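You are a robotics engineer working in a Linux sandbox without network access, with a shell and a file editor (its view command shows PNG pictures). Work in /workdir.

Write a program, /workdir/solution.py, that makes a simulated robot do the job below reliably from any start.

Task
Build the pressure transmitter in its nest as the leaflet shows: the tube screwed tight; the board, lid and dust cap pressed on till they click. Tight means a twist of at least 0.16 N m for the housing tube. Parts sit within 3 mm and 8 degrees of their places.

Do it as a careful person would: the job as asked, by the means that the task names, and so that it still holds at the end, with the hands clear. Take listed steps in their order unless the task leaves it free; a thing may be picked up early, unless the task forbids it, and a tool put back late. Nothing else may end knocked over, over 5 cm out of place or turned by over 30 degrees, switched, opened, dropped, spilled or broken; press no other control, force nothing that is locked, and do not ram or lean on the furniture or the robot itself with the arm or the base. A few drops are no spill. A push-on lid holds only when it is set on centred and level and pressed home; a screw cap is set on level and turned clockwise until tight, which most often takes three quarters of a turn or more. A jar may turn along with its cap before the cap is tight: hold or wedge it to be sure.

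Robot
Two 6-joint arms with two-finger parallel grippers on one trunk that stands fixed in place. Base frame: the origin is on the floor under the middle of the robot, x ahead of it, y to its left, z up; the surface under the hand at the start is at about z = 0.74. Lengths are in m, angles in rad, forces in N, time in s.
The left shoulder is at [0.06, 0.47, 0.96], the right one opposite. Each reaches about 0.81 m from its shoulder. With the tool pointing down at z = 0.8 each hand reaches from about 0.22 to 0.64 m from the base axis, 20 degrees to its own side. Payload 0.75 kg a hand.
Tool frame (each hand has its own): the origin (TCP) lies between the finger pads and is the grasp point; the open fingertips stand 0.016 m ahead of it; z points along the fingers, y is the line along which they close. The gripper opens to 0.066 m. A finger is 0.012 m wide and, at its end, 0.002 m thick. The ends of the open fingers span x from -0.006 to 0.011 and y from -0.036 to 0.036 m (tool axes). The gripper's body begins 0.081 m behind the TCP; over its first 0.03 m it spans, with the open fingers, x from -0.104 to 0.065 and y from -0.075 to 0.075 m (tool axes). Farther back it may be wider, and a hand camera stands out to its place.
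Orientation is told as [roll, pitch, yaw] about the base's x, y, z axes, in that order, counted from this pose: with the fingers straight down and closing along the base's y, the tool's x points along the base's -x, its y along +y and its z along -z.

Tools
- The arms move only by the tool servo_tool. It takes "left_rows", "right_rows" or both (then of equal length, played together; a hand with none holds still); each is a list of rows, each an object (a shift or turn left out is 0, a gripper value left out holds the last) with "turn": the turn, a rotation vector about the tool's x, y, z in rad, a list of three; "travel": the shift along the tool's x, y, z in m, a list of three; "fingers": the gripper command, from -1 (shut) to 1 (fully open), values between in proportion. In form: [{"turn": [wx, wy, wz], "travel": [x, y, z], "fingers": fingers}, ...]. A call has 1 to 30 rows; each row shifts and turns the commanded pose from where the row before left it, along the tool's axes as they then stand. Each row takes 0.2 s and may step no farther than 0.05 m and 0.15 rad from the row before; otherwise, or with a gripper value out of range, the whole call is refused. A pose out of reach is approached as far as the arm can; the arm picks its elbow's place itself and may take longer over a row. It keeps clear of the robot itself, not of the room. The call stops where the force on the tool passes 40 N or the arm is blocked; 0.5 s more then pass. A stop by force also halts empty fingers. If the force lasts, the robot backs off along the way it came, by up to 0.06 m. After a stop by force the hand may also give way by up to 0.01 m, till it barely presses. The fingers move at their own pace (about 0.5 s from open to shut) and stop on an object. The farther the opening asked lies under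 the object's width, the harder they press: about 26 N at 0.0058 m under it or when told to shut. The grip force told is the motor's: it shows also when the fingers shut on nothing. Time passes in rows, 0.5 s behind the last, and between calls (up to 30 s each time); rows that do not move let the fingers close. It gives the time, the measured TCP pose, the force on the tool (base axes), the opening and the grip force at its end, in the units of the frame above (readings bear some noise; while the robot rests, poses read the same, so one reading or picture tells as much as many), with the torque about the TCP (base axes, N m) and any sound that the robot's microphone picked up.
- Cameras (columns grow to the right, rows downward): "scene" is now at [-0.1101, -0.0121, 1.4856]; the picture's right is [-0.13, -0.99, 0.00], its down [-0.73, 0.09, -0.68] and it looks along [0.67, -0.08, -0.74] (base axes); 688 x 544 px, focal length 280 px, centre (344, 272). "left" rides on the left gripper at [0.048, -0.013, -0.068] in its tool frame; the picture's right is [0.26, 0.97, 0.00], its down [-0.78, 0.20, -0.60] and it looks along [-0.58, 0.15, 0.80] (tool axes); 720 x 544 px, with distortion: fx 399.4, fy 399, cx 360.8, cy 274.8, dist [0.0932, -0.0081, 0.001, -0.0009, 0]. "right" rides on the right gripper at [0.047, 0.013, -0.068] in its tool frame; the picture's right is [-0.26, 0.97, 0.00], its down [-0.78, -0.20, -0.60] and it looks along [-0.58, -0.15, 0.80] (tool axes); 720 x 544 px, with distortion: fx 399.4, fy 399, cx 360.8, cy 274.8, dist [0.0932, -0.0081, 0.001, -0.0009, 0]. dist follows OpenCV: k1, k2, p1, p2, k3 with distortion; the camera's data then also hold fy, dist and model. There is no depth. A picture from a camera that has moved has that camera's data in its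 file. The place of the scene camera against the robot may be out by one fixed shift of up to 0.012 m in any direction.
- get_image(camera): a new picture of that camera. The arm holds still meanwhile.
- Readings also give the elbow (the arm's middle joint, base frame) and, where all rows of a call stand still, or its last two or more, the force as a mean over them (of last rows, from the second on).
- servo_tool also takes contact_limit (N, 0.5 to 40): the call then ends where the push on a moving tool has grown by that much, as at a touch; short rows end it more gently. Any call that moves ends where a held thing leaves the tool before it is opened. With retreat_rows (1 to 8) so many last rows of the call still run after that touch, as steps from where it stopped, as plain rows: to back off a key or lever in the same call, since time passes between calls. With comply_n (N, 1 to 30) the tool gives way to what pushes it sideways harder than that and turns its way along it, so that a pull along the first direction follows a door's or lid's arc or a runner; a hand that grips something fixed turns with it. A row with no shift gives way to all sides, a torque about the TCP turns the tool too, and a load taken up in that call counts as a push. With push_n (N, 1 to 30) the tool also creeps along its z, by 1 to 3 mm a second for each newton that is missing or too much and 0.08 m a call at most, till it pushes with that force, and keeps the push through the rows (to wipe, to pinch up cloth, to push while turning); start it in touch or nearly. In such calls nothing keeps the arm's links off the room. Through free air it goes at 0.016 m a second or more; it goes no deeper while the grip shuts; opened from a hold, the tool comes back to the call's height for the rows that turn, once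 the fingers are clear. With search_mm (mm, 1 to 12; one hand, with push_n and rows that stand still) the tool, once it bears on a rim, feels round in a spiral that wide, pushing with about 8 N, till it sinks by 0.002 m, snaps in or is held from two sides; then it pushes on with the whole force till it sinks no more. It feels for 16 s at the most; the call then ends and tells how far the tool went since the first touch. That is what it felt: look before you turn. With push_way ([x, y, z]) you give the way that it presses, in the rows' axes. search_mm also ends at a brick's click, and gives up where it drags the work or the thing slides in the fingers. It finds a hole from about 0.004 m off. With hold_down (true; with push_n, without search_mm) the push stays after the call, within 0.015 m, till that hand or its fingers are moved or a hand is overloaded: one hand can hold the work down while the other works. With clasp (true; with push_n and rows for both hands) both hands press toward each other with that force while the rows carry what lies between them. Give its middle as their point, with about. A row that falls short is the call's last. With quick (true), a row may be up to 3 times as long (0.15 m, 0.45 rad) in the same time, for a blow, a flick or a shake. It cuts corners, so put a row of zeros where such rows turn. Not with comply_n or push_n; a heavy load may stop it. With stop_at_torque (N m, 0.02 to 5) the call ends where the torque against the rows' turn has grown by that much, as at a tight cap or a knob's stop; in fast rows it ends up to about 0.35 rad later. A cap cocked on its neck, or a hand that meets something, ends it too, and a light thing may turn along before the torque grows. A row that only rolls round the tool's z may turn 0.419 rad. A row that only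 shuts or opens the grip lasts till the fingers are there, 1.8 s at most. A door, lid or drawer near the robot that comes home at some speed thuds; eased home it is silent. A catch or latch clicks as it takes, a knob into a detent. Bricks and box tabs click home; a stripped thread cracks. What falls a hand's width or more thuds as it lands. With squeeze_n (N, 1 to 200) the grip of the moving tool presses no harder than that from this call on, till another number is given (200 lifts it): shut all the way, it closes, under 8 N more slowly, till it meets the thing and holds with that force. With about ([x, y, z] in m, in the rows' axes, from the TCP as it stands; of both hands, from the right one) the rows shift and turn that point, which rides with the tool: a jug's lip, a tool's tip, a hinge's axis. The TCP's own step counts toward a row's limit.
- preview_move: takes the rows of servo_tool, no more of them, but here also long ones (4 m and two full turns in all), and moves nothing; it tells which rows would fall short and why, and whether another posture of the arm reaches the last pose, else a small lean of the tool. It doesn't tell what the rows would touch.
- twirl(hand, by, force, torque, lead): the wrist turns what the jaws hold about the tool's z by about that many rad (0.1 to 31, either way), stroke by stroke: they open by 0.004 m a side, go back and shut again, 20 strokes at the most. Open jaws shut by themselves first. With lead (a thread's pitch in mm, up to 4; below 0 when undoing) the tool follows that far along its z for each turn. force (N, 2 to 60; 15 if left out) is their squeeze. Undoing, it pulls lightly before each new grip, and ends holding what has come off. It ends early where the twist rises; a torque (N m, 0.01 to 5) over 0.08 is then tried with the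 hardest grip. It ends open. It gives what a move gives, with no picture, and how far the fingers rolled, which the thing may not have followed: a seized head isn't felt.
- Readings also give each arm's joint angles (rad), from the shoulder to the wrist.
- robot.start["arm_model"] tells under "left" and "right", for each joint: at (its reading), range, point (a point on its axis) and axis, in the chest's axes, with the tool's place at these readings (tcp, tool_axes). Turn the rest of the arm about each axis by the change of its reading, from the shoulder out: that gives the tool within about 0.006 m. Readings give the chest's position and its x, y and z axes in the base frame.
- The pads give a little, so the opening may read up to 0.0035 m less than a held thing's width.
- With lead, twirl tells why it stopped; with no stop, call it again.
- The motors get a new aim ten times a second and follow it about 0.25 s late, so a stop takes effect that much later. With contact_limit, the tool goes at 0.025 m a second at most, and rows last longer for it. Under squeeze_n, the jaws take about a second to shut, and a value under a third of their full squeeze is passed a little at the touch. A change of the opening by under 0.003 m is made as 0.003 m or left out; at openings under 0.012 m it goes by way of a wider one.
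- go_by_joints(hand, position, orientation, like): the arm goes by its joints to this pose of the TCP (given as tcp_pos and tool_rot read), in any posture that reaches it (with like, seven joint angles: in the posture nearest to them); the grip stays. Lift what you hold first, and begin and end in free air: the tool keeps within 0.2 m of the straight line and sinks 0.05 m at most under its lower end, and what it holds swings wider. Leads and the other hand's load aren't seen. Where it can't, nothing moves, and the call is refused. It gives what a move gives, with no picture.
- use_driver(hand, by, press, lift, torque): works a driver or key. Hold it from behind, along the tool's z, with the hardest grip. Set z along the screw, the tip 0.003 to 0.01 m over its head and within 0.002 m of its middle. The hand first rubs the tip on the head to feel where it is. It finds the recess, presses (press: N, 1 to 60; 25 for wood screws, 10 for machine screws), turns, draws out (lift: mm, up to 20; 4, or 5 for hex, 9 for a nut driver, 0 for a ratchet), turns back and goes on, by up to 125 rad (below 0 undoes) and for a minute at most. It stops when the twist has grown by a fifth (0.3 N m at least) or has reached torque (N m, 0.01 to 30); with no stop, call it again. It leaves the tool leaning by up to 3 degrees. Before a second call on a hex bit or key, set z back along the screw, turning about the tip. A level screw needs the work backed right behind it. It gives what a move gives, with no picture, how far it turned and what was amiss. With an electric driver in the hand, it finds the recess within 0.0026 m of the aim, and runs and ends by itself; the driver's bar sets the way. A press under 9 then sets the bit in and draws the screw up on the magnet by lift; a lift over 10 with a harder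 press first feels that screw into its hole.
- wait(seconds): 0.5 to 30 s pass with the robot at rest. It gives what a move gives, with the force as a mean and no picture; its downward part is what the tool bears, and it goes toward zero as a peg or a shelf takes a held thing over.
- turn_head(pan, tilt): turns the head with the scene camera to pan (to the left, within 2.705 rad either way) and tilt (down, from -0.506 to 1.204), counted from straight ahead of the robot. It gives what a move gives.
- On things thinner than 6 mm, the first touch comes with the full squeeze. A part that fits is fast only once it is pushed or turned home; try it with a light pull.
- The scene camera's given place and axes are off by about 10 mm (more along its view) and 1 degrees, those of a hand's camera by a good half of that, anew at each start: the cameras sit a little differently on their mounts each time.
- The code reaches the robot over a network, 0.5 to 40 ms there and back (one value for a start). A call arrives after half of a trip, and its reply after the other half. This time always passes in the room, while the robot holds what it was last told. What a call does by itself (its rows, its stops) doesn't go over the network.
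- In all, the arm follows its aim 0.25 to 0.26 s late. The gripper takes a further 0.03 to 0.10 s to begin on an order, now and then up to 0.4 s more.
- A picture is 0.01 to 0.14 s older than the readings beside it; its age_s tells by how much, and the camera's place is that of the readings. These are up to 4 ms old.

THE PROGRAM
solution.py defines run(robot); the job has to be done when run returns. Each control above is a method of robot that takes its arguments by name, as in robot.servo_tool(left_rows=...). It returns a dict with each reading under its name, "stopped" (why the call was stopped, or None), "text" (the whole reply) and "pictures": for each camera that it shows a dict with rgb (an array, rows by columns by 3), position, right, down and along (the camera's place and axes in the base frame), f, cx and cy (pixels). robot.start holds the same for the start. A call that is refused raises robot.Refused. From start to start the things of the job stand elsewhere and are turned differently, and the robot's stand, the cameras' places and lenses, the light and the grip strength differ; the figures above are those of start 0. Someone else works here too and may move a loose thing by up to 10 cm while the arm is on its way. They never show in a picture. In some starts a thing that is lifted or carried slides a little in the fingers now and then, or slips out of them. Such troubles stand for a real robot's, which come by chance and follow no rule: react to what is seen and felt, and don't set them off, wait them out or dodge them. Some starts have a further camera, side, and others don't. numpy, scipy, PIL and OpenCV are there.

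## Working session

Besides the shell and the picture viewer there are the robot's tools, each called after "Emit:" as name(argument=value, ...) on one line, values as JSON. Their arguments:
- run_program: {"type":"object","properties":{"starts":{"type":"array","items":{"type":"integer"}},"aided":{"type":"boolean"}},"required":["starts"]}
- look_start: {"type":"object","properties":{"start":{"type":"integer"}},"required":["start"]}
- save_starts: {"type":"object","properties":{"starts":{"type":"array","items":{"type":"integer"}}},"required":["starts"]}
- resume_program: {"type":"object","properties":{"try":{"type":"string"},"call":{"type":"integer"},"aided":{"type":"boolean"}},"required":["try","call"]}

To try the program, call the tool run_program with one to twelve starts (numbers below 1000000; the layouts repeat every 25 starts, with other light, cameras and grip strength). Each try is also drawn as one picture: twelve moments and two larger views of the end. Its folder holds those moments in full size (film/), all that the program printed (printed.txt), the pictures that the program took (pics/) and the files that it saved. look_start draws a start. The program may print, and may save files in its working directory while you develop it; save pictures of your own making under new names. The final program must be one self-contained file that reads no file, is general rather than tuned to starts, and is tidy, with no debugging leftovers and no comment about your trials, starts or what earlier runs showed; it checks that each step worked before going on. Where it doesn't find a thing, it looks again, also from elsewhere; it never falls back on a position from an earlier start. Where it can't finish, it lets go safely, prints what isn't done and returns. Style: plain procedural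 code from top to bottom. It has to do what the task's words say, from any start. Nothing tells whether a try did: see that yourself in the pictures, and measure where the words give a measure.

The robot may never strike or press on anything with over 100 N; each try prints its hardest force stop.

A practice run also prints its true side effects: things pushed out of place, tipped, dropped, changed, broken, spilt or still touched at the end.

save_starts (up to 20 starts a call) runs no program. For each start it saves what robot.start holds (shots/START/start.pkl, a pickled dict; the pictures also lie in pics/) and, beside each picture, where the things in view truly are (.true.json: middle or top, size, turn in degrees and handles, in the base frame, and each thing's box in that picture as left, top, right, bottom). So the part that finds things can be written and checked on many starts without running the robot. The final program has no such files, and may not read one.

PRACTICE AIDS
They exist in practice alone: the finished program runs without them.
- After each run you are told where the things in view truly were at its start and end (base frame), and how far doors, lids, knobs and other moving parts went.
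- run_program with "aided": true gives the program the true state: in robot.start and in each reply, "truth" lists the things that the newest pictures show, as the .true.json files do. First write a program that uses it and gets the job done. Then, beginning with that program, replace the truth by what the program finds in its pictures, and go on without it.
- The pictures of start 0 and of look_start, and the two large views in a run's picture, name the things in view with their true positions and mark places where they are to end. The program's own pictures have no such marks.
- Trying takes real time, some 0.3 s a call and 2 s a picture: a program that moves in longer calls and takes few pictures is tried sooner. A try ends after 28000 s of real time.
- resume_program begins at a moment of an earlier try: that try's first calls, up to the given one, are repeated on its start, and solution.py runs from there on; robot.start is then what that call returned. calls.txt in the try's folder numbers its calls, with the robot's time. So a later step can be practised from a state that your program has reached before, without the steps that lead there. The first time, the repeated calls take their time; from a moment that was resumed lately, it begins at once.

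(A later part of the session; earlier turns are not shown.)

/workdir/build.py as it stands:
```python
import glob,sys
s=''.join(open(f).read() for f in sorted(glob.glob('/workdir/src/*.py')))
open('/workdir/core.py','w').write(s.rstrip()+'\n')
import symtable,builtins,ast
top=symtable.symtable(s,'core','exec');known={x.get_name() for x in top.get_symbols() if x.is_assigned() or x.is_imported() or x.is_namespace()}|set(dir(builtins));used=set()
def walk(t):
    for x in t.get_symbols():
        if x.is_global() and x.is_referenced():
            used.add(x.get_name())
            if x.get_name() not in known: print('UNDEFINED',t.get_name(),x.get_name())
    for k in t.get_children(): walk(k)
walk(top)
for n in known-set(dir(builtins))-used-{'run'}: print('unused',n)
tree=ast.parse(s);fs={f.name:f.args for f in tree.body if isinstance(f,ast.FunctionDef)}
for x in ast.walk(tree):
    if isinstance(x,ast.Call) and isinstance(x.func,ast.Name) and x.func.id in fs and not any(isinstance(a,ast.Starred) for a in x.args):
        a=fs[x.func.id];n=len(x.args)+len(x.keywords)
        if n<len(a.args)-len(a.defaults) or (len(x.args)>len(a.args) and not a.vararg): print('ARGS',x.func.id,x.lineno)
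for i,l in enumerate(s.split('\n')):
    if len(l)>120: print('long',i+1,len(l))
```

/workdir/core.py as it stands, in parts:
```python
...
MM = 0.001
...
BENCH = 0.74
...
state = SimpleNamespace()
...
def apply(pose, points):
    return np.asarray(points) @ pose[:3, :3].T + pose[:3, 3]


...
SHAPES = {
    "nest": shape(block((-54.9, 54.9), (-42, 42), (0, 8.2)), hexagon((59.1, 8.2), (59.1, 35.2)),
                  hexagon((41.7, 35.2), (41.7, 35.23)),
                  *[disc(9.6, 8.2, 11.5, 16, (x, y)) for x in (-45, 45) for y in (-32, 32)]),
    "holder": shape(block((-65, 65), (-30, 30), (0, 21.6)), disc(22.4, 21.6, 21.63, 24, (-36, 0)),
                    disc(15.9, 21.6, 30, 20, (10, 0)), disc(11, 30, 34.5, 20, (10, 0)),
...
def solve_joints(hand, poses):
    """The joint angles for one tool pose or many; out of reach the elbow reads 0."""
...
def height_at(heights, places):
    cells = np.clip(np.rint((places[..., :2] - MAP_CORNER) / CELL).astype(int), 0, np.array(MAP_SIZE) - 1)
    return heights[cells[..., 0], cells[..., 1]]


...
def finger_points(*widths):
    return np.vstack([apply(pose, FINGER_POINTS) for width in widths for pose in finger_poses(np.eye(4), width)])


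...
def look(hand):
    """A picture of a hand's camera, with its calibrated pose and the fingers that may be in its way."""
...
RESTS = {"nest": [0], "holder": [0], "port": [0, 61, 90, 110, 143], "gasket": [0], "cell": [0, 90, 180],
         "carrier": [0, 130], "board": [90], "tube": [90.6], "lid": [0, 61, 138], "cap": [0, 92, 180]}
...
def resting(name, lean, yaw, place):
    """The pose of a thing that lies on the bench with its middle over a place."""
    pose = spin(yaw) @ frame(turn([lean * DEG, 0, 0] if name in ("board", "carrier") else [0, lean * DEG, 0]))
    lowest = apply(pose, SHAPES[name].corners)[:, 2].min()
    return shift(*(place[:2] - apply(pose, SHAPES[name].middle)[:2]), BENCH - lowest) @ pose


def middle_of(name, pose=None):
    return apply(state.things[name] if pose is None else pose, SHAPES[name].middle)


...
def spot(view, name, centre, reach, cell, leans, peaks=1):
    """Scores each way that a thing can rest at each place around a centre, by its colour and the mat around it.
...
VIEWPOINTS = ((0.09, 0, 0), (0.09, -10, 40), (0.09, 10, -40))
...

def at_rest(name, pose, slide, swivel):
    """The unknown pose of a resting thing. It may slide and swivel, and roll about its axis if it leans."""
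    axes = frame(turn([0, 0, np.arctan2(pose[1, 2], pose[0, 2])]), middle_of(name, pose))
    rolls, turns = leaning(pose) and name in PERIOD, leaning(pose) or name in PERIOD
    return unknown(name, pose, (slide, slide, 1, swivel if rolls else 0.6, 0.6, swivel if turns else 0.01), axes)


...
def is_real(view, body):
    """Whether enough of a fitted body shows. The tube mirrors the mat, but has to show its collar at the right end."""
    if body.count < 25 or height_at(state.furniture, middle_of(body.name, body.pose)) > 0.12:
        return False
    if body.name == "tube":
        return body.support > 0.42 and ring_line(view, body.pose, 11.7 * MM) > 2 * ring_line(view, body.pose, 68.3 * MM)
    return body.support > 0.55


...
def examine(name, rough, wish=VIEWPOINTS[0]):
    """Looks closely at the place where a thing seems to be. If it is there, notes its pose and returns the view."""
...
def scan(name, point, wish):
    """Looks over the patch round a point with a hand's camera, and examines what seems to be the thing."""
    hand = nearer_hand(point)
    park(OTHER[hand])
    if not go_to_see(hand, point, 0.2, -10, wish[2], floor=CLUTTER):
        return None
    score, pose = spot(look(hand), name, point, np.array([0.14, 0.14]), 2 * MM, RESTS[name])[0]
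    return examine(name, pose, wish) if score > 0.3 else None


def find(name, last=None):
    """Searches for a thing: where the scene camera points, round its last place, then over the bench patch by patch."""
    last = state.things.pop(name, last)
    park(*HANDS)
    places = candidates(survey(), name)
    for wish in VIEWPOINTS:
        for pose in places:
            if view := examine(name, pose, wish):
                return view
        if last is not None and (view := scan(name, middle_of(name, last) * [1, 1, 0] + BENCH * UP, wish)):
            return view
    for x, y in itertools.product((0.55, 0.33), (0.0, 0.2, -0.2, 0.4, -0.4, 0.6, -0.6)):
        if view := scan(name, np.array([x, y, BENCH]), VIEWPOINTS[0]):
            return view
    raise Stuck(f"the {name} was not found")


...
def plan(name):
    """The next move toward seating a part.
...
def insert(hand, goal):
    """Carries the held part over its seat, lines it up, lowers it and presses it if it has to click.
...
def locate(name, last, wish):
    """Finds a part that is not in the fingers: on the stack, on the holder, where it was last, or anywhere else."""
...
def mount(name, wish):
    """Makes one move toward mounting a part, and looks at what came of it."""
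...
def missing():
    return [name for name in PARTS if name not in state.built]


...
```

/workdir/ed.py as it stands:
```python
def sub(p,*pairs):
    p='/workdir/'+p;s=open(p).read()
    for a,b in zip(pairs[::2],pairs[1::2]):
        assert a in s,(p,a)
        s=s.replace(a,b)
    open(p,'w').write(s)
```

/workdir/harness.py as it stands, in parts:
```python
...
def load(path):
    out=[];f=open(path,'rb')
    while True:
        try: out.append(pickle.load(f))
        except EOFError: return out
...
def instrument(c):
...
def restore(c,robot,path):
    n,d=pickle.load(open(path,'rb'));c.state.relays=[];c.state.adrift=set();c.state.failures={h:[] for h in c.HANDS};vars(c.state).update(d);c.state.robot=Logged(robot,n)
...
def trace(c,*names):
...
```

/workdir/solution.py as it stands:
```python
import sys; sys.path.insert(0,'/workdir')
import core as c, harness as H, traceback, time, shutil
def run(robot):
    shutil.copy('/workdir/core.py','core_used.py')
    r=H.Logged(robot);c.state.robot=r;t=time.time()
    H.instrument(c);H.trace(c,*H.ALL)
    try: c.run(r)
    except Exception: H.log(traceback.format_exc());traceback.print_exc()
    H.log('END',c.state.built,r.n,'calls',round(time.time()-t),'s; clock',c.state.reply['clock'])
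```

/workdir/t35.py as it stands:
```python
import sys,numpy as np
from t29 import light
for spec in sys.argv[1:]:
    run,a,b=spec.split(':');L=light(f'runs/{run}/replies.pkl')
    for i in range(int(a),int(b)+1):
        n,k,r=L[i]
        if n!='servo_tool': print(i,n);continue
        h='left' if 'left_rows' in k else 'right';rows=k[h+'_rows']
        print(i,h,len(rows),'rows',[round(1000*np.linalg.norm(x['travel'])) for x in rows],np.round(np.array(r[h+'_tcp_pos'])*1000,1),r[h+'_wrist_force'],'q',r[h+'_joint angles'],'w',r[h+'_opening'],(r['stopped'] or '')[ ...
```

View /workdir/v/a.png

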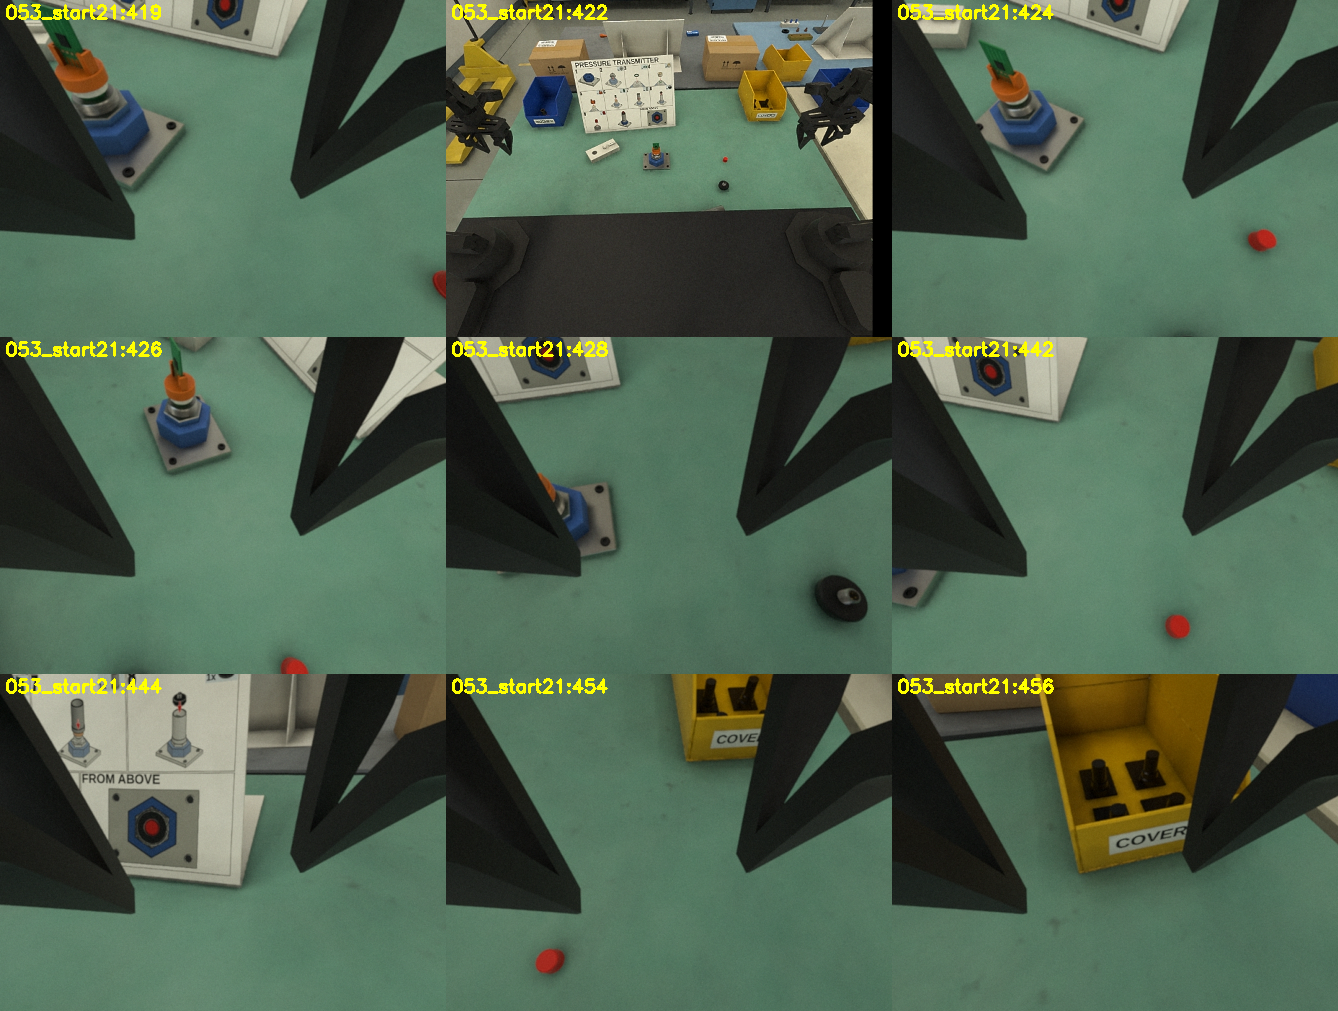

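```bash
cd /workdir && cat > t38.py <<'EOF'
import pickle,glob,numpy as np,core as c
np.set_printoptions(precision=3,suppress=True,linewidth=200)
for p in sorted(glob.glob('runs/05*/ck_stock.pkl')+glob.glob('runs/04[6-9]*/ck_stock.pkl')):
    n,d=pickle.load(open(p,'rb'));vars(c.state).update(d)
    for nm in c.LOOSE:
        m=c.height_at(d['furniture'],c.middle_of(nm));k=c.height_at(d['furniture'],c.apply(d['things'][nm],c.SHAPES[nm].corners)).max()
        if k>0: print(p[5:16],nm,c.middle_of(nm),m,k)
n,d=pickle.load(open('runs/053_start21/ck_board.pkl','rb'));vars(c.state).update(d)
for x in np.arange(0.66,0.73,0.01): print(x,c.height_at(d['furniture'],np.array([x,-0.483,0])))
for pos,yaw in (((0.201,-0.188),-165),((0.201,-0.188),15),((0.19,-0.1),90),((0.19,0.3),90),((0.185,0.0),-90),((0.2,0.1),140),((0.2,-0.35),30)):
    c.state.things['tube']=c.resting('tube',90.6,np.radians(yaw),np.array([*pos,0.74]))
    try:
        m=c.plan('tube');t=m.start@m.grip['tool'];print(pos,yaw,m.cost,m.hand,m.relay,m.skew,c.solve_joints(m.hand,t),t[:3,2])
    except c.Stuck as e: print(pos,yaw,e)
EOF
python3 t38.py; cat exp.py | head -30
```

```text
051_start57 port [0.622 0.149 0.765] 0.0 0.0908
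0.66 0.0
0.67 0.0
0.68 0.0854
0.6900000000000001 0.112399995
0.7000000000000001 0.1394
0.7100000000000001 0.16629955
0.7200000000000001 0.19110607
(0.201, -0.188) -165 19.31323313091886 right True 0.0 [ 0.956  0.486  2.029  0.313  0.971 -2.67 ] [-0.384 -0.103 -0.918]
(0.201, -0.188) 15 12.049163256433715 right False 0.0 [0.842 0.719 1.746 0.39  1.35  0.36 ] [-0.654 -0.175 -0.736]
(0.19, -0.1) 90 no grip was found on the tube
(0.19, 0.3) 90 no grip was found on the tube
(0.185, 0.0) -90 no grip was found on the tube
(0.2, 0.1) 140 21.453728430411825 left True 0.3490658503988659 [-1.     0.862  1.415 -0.414  1.485 -0.481] [-0.621  0.226 -0.75 ]
(0.2, -0.35) 30 11.857638034536876 right False 0.0 [ 0.497  0.505  2.245  0.223  1.062 -0.288] [-0.621 -0.117 -0.775]
import sys; sys.path.insert(0,'/workdir')
import core as c, harness as H, numpy as np, pickle, traceback
from core import *
def run(robot):
    rng=np.random.default_rng(1);out=[]
    state.robot=robot;state.reply=robot.start;state.errors={h:np.zeros(18) for h in HANDS};state.held={};state.aim={};state.adrift=set();state.lag_change={h:np.zeros((2,6)) for h in HANDS};state.clicks=0
    for h in HANDS:
        state.aim[h]=read_joints(h);swing(h,parking(h))
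    while len(out)<300:
        h=HANDS[len(out)%2]
        T=slanted(rng.uniform(-1.6,1.6),rng.uniform(-1.1,1.1),(rng.uniform(.2,.36),rng.uniform(-.35,.35),rng.uniform(.745,.82)))
        if not np.isfinite(strain(h,T)): continue
        p=apply(T,BODY_POINTS)
        d=np.hypot(np.maximum(p[:,0]-0.174,0),np.maximum(p[:,2]-0.84,0)).min()
        if d>0.05 or d==0 or p[:,2].min()<0.745: continue
        U=shift(z=.1)@T
        if not np.isfinite(strain(h,U)): continue
        P=chain(h,state.aim[h])[0];rows=[]
        for G in (U,T):
            m=change_of(inverse(P)@G);rows.append({'travel':m[:3].tolist(),'turn':m[3:].tolist()});P=G
        try: r=robot.preview_move(**{h+'_rows':rows})
        except robot.Refused as e: r={'text':'REFUSED '+str(e)}
        out.append((h,T,d,r['text']))
    pickle.dump(out,open('prev.pkl','wb'))
    for o in out[:6]: print(o[0],round(o[2],3),o[3][:300])
```

```bash
cd /workdir && for f in runs/0{3[5-9],4[0-9],5[0-9]}_*/log.txt; do awk -v f=$f '$2=="plan"{n=$3; r=$8} /RAISED Lost/ && ($2=="pick"||$2=="insert"||$2=="set_down"){print substr(f,6,11), $1, $2, n, "relay",r, $NF}' $f; done; ls -d runs/0{3[5-9],4[0-9],5[0-9]}_*/ck_stock.pkl | wc -l; cat drop.py | head -50
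```

```text
039_start2/ 83 set_down tube relay True w0.0
041_start11 371 pick tube relay False w66.0
041_start11 381 pick tube relay False w66.0
041_start11 391 pick tube relay False w66.0
041_start11 401 pick tube relay False w66.0
041_start11 411 pick tube relay False w66.0
041_start9/ 405 insert tube relay False w0.0
043_start69 797 pick cap relay False w54.1
043_start71 245 pick carrier relay False w65.9
044_start69 447 pick board relay False w13.0
046_start75 677 pick cap relay False w54.1
046_start82 185 insert gasket relay False w0.0
047_start92 686 insert  relay  w40.7
049_start44 317 pick carrier relay True w65.9
049_start47 643 pick lid relay False w65.7
049_start92 71 pick cap relay True w54.0
049_start92 376 set_down tube relay True w0.0
051_start54 660 pick lid relay False w65.9
051_start57 504 insert tube relay False w0.0
051_start59 83 pick port relay False w11.4
051_start60 259 pick carrier relay False w66.1
052_start61 247 pick carrier relay False w65.9
052_start70 288 pick gasket relay False w57.9
053_start21 242 pick carrier relay False w66.0
053_start21 413 set_down tube relay True w0.0
053_start65 377 insert tube relay False w0.0
053_start65 570 pick lid relay False w66.0
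053_start65 582 pick lid relay False w66.0
053_start81 189 pick cell relay False w62.0
73
import sys; sys.path.insert(0,'/workdir')
import core as c, harness as H, numpy as np, pickle, traceback
from core import *
def slim(v): return {k:x for k,x in vars(v).items() if k in('rgb','pose','focal','centre','dist','fingers','hand','tool','width')}
def run(robot):
    r=H.Logged(robot);c.begin(r);c.take_stock();H.checkpoint(c,'begin');out=[];rng=np.random.default_rng()
    for name in ('cap','lid','carrier','cell','board','gasket'):
      for rep in range(3):
        try:
            check_bench()
            rests=free_rests(name,0)[:12];move=plan_move(name,state.things[name],rests,0.08)
            if np.isinf(move.cost): H.log(name,'no move');break
            pick(move);h=move.hand;carry(h,shift(-0.03,0.02*SIDE[h],0.08)@move.goal)
            state.held.pop(h);glide(h,shift(0.07,-0.04*SIDE[h],0.01)@tool_pose(h),fingers=state.gripped[h]+0.004 if name!='board' else 0.006);robot.wait(seconds=2)
            set_fingers(h,OPEN);park(h);r.truth.clear();sv=survey();T={H.NAMES.get(k):t for k,t in r.truth.items()}
            t=T.get(name);H.log(name,'dropped from',(move.goal[:3,3]*1000).round(),'->',t and (t['centre'],t['tilt'],t['yaw']))
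            if not t: break
            point=np.array(t['centre'])+[0.006,0,0];hand=nearer_hand(point)
            if t['tilt']>10:
                for wish in ((0.09,0,0),(0.05,10,40)):
                    if go_to_see(hand,point,*wish,floor=0.04): out.append((name,point,slim(look(hand)),T))
                out.append((name,point,slim(sv),T))
                state.things[name]=resting(name,t['tilt'],0,point);c.LOOSE=tuple(n for n in c.LOOSE if n!=name);break
            if not examine(name,resting(name,0,0,point)): H.log('not recognised');c.LOOSE=tuple(n for n in c.LOOSE if n!=name);break
        except (Lost,Stuck): H.log(name,traceback.format_exc()[-300:]);[let_go(h) for h in list(state.held)];break
    pickle.dump((None,out),open('views.pkl','wb'));H.log('END')
```

```bash
cd /workdir && python3 t35.py 039_start2:79:83 041_start9:402:405 049_start92:372:376 051_start57:500:504 053_start65:373:377 | cut -c1-300; for r in 039_start2:83 041_start9:405 049_start92:376 051_start57:504 053_start65:377; do echo $r; awk -v n=${r#*:} '$1>=n && $1<n+70 && ($2=="examine"||$2=="find"||$2=="plan")' runs/${r%:*}/log.txt | head -5 | cut -c1-200; done
```

```text
79 left 2 rows [3, 0] [575.3   4.5 764.4] [5.0, -5.5, -0.5] q [0.801, 1.141, 0.0, 0.808, -0.426, 0.592, 0.674] w 0.051  
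80 left 2 rows [5, 0] [575.4   3.5 765.1] [-6.1, 6.2, -0.5] q [0.801, 1.141, 0.0, 0.805, -0.421, 0.593, 0.663] w 0.051  
81 left 1 rows [0] [575.4   3.5 765.3] [-5.7, 7.3, 0.0] q [0.801, 1.141, 0.0, 0.803, -0.421, 0.595, 0.663] w 0.0395  
82 left 10 rows [5, 5, 5, 5, 5, 5, 5, 5, 5, 0] [574.1   3.7 793.1] [14.5, -14.6, -9.2] q [0.801, 1.086, 0.0, 0.819, -0.387, 0.635, 0.621] w 0.0395  
83 left 27 rows [23, 23, 20, 20, 22, 22, 21, 21, 21, 21, 21, 21, 20, 20, 20, 20, 20, 20, 19, 19, 23, 23, 23, 20, 20, 20, 0] [562.8  52.1 872. ] [3.8, -3.2, 0.8] q [0.726, 0.859, 0.0, 0.927, -0.141, 0.866, 0.112] w 0.0 stopped in row 7 (left hand): the held thing left   thud stopped in row
402 left 3 rows [1, 0, 0] [371.7   6.7 765.2] [0.9, -1.6, -0.9] q [0.962, 0.721, 0.0, 1.614, 0.169, 0.293, -0.314] w 0.0509  
403 left 1 rows [0] [371.4   6.7 765.2] [0.4, 0.0, 0.2] q [0.963, 0.721, 0.0, 1.614, 0.157, 0.293, -0.307] w 0.0388  
404 left 10 rows [5, 5, 5, 5, 5, 5, 6, 6, 5, 0] [373.1   5.9 797.4] [1.8, -2.3, -8.7] q [0.962, 0.653, 0.0, 1.613, 0.127, 0.356, -0.274] w 0.0388  
405 left 28 rows [21, 21, 20, 20, 16, 15, 14, 13, 12, 12, 11, 11, 10, 10, 10, 10, 10, 11, 11, 12, 13, 13, 14, 15, 16, 19, 15, 0] [393.8  29.5 882.3] [0.4, -0.1, 0.4] q [0.887, 0.496, 0.0, 1.546, 0.173, 0.637, -0.086] w 0.0 stopped in row 7 (left hand): the held thing left   thud stopped in row
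372 right 2 rows [1, 0] [ 510.9 -148.   764.3] [-0.7, -0.9, -0.9] q [0.651, 0.948, 0.0, 1.049, -0.096, 1.138, 1.677] w 0.051  
373 right 3 rows [1, 0, 0] [ 511.1 -147.8  764.7] [0.7, 0.7, -1.3] q [0.651, 0.948, 0.0, 1.047, -0.096, 1.136, 1.677] w 0.051  
374 right 1 rows [0] [ 510.8 -148.   765.1] [-8.8, -6.4, 0.3] q [0.651, 0.946, 0.0, 1.047, -0.096, 1.141, 1.677] w 0.0389  
375 right 10 rows [6, 6, 6, 6, 5, 5, 5, 5, 5, 0] [ 513.3 -145.6  797.5] [7.4, 5.9, -7.7] q [0.651, 0.895, 0.0, 1.031, -0.089, 1.192, 1.67] w 0.0389  
376 right 14 rows [28, 25, 15, 16, 17, 19, 20, 21, 22, 23, 18, 18, 25, 0] [ 472.5 -146.3  857. ] [-0.6, -1.2, -0.3] q [0.693, 0.661, 0.0, 1.265, -0.082, 1.157, 1.353] w 0.0 stopped in row 5 (right hand): the held thing left 
500 right 2 rows [1, 0] [ 409.7 -232.9  762.4] [-3.8, 0.0, -0.2] q [0.314, 0.702, 0.0, 1.738, 0.764, 1.023, 0.805] w 0.051  
501 right 3 rows [0, 0, 0] [ 409.9 -232.8  762.5] [-2.5, 0.6, -0.4] q [0.314, 0.702, 0.0, 1.738, 0.763, 1.021, 0.805] w 0.051  
502 right 1 rows [0] [ 410.1 -232.8  762.6] [-1.9, -0.8, -0.1] q [0.314, 0.702, 0.0, 1.738, 0.763, 1.021, 0.805] w 0.0387  
503 right 8 rows [6, 6, 5, 5, 5, 5, 5, 0] [ 408.2 -232.6  791.7] [6.2, 2.7, -8.7] q [0.314, 0.628, 0.0, 1.754, 0.744, 1.066, 0.853] w 0.0387  
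504 right 26 rows [21, 21, 21, 20, 20, 20, 12, 11, 11, 11, 12, 13, 14, 15, 16, 18, 19, 21, 23, 24, 26, 27, 29, 23, 15, 0] [ 410.8 -230.2  878.4] [-0.7, -0.5, -0.1] q [0.312, 0.45, 0.0, 1.716, 0.693, 1.225, 1.002] w 0.0 stopped in row 5 (right hand): the held thing left 
373 right 2 rows [2, 0] [ 403.5 -285.9  759.9] [2.6, 2.3, -3.9] q [0.803, 0.593, 0.0, 1.997, -0.944, 0.833, -0.798] w 0.051  
374 right 3 rows [1, 0, 0] [ 403.5 -286.2  759.9] [0.4, -0.3, -1.4] q [0.803, 0.593, 0.0, 1.997, -0.944, 0.834, -0.798] w 0.051  
375 right 1 rows [0] [ 403.6 -286.2  760. ] [0.6, 0.3, 0.7] q [0.803, 0.593, 0.0, 1.997, -0.944, 0.834, -0.798] w 0.0389  
376 right 8 rows [5, 5, 5, 5, 5, 5, 5, 0] [ 403.  -287.   789.3] [5.9, 5.3, -8.9] q [0.803, 0.511, 0.0, 2.004, -0.89, 0.883, -0.881] w 0.0389  
377 right 22 rows [21, 21, 21, 20, 20, 20, 20, 21, 23, 24, 25, 25, 26, 26, 27, 27, 27, 27, 27, 22, 15, 0] [ 404.7 -286.9  883.7] [1.4, 0.2, -0.1] q [0.803, 0.284, 0.0, 1.967, -0.768, 1.063, -1.107] w 0.0 stopped in row 5 (right hand): the held thing left 
039_start2:83
88 examine   tube False TRUE [ 651 -143  761] yaw 65.0 tilt 91
93 examine   tube True [ 664.33 -141.24  759.3 ] lean 90 TRUE [ 651 -143  761] yaw 65.0 tilt 91
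93 find   tube True [ 664.33 -141.24  759.3 ] lean 90 TRUE [ 651 -143  761] yaw 65.0 tilt 91
96 plan   port cost 0.85 left relay False q [-0.77  0.67  1.54 -0.15  0.76  0.64] [-0.66  0.87  1.1  -0.1   0.97  0.44] w41
041_start9:405
410 examine   tube True [345.63  20.65 760.38] lean 92 TRUE [341  25 761] yaw -142.0 tilt 91
413 plan   tube cost 10.72 left relay False q [-1.02  0.66  1.7   0.15  0.34 -0.24] [-0.19  0.9   1.35 -1.19  1.37 -0.91] w40 skew 0.00
049_start92:376
382 examine   tube True [ 507.44 -166.07  760.25] lean 90 TRUE [ 511 -163  761] yaw -137.0 tilt 91
385 plan   tube cost 11.70 right relay True q [ 0.65  0.9   1.15 -0.23  1.08  1.61] [ 0.81  0.51  1.95 -0.27  0.56  1.02] w40 skew 0.00
421 examine   tube True [ 363.1  -185.94  759.49] lean 91 TRUE [ 367 -184  761] yaw -89.0 tilt 91
424 plan   tube cost 9.58 right relay False q [0.56 1.   1.17 0.37 1.65 0.46] [ 1.08  0.82  1.29 -0.97  1.07  1.86] w40 skew 0.00
051_start57:504
510 examine   tube True [ 421.9  -242.89  758.72] lean 91 TRUE [ 417 -242  761] yaw -140.0 tilt 91
513 plan   tube cost 10.73 right relay False q [0.26 0.72 1.71 0.74 1.03 0.84] [ 0.6   0.93  1.13  1.14  0.82 -1.68] w40 skew 0.00
053_start65:377
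383 examine   tube True [ 385.62 -266.81  759.31] lean 91 TRUE [ 383 -267  761] yaw -145.0 tilt 91
386 plan   tube cost 11.08 right relay False q [ 0.91  0.61  1.96 -0.86  0.91 -0.74] [ 1.11  0.87  1.25 -1.16  0.91  1.82] w40 skew 0.00
```

```bash
cd /workdir && python3 - <<'EOF'
from ed import sub
sub('src/60_find.py','''def at_rest(name, pose, slide, swivel):''','''def in_furniture(name, pose):
    return height_at(state.furniture, middle_of(name, pose)) > 0


def at_rest(name, pose, slide, swivel):''',
'''    if body.count < 25 or height_at(state.furniture, middle_of(body.name, body.pose)) > 0.12:''','''    if body.count < 25 or in_furniture(body.name, body.pose):''',
'''    score, pose = spot(look(hand), name, point, np.array([0.14, 0.14]), 2 * MM, RESTS[name])[0]
    return examine(name, pose, wish) if score > 0.3 else None
''','''    for score, pose in spot(look(hand), name, point, np.array([0.14, 0.14]), 2 * MM, RESTS[name], 2):
        if score > 0.25 and not in_furniture(name, pose):
            return examine(name, pose, wish)
    return None
''','''    for x, y in itertools.product((0.55, 0.33), (0.0, 0.2, -0.2, 0.4, -0.4, 0.6, -0.6)):
        if view := scan(name, np.array([x, y, BENCH]), VIEWPOINTS[0]):
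''','''    for wish, x, y in itertools.product(VIEWPOINTS, (0.29, 0.55), (0.0, 0.2, -0.2, 0.4, -0.4, 0.6, -0.6)):
        if view := scan(name, np.array([x, y, BENCH]), wish):
''')
EOF
python3 build.py; python3 ck.py 053_start21 board 415
cat > exp.py <<'EOF'
import sys; sys.path.insert(0,'/workdir')
import core as c, harness as H, numpy as np, pickle, traceback
from core import *
def run(robot):
    H.restore(c,robot,'/workdir/runs/053_start21/ck_415.pkl');state.reply=robot.start;H.instrument(c);H.trace(c,*H.ALL,'scan')
    try:
        c.locate('tube',state.things['tube'],VIEWPOINTS[0])
        for wish in VIEWPOINTS*3:
            if missing() and missing()[0]=='tube': c.mount(missing()[0],wish)
    except Exception: H.log(traceback.format_exc())
    H.log('END',state.built)
EOF
cp exp.py solution.py
```

```text
saved
```

Emit:
resume_program(try="053_start21", call=415, aided=true)

```text
start 21: the program ran to its end; ended at 1377 s after 384 calls; force stops 0; side effects: none; picture: runs/054_start21/film.png
truly, at the start (base frame, m): pressure port middle [0.321, 0.218, 0.766], turned -114.0 degrees; sealing gasket middle [0.517, 0.221, 0.772], turned -57.0 degrees; measuring cell middle [0.571, -0.019, 0.747], turned 156.0 degrees; board carrier middle [0.518, 0.082, 0.752], turned 136.0 degrees; circuit board middle [0.536, 0.191, 0.781], turned -57.0 degrees; housing tube middle [0.489, -0.079, 0.761], turned -8.0 degrees; connector lid middle [0.32, -0.253, 0.754], turned -174.0 degrees; dust cap middle [0.446, -0.285, 0.748], turned 28.0 degrees; parts holder middle [0.511, 0.229, 0.757], turned -57.0 degrees
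truly, at the end (base frame, m): pressure port middle [0.45, -0.001, 0.777], turned -150.0 degrees; sealing gasket middle [0.449, -0.001, 0.797], turned -83.0 degrees; measuring cell middle [0.45, -0.001, 0.806], turned 98.0 degrees; board carrier middle [0.45, 0.0, 0.819], turned 93.0 degrees; circuit board middle [0.45, 0.0, 0.836], turned -87.0 degrees; housing tube middle [0.2, -0.189, 0.76], turned -166.0 degrees; connector lid middle [0.32, -0.253, 0.754], turned -174.0 degrees; dust cap middle [0.446, -0.285, 0.748], turned 28.0 degrees; parts holder middle [0.511, 0.229, 0.757], turned -57.0 degrees
```

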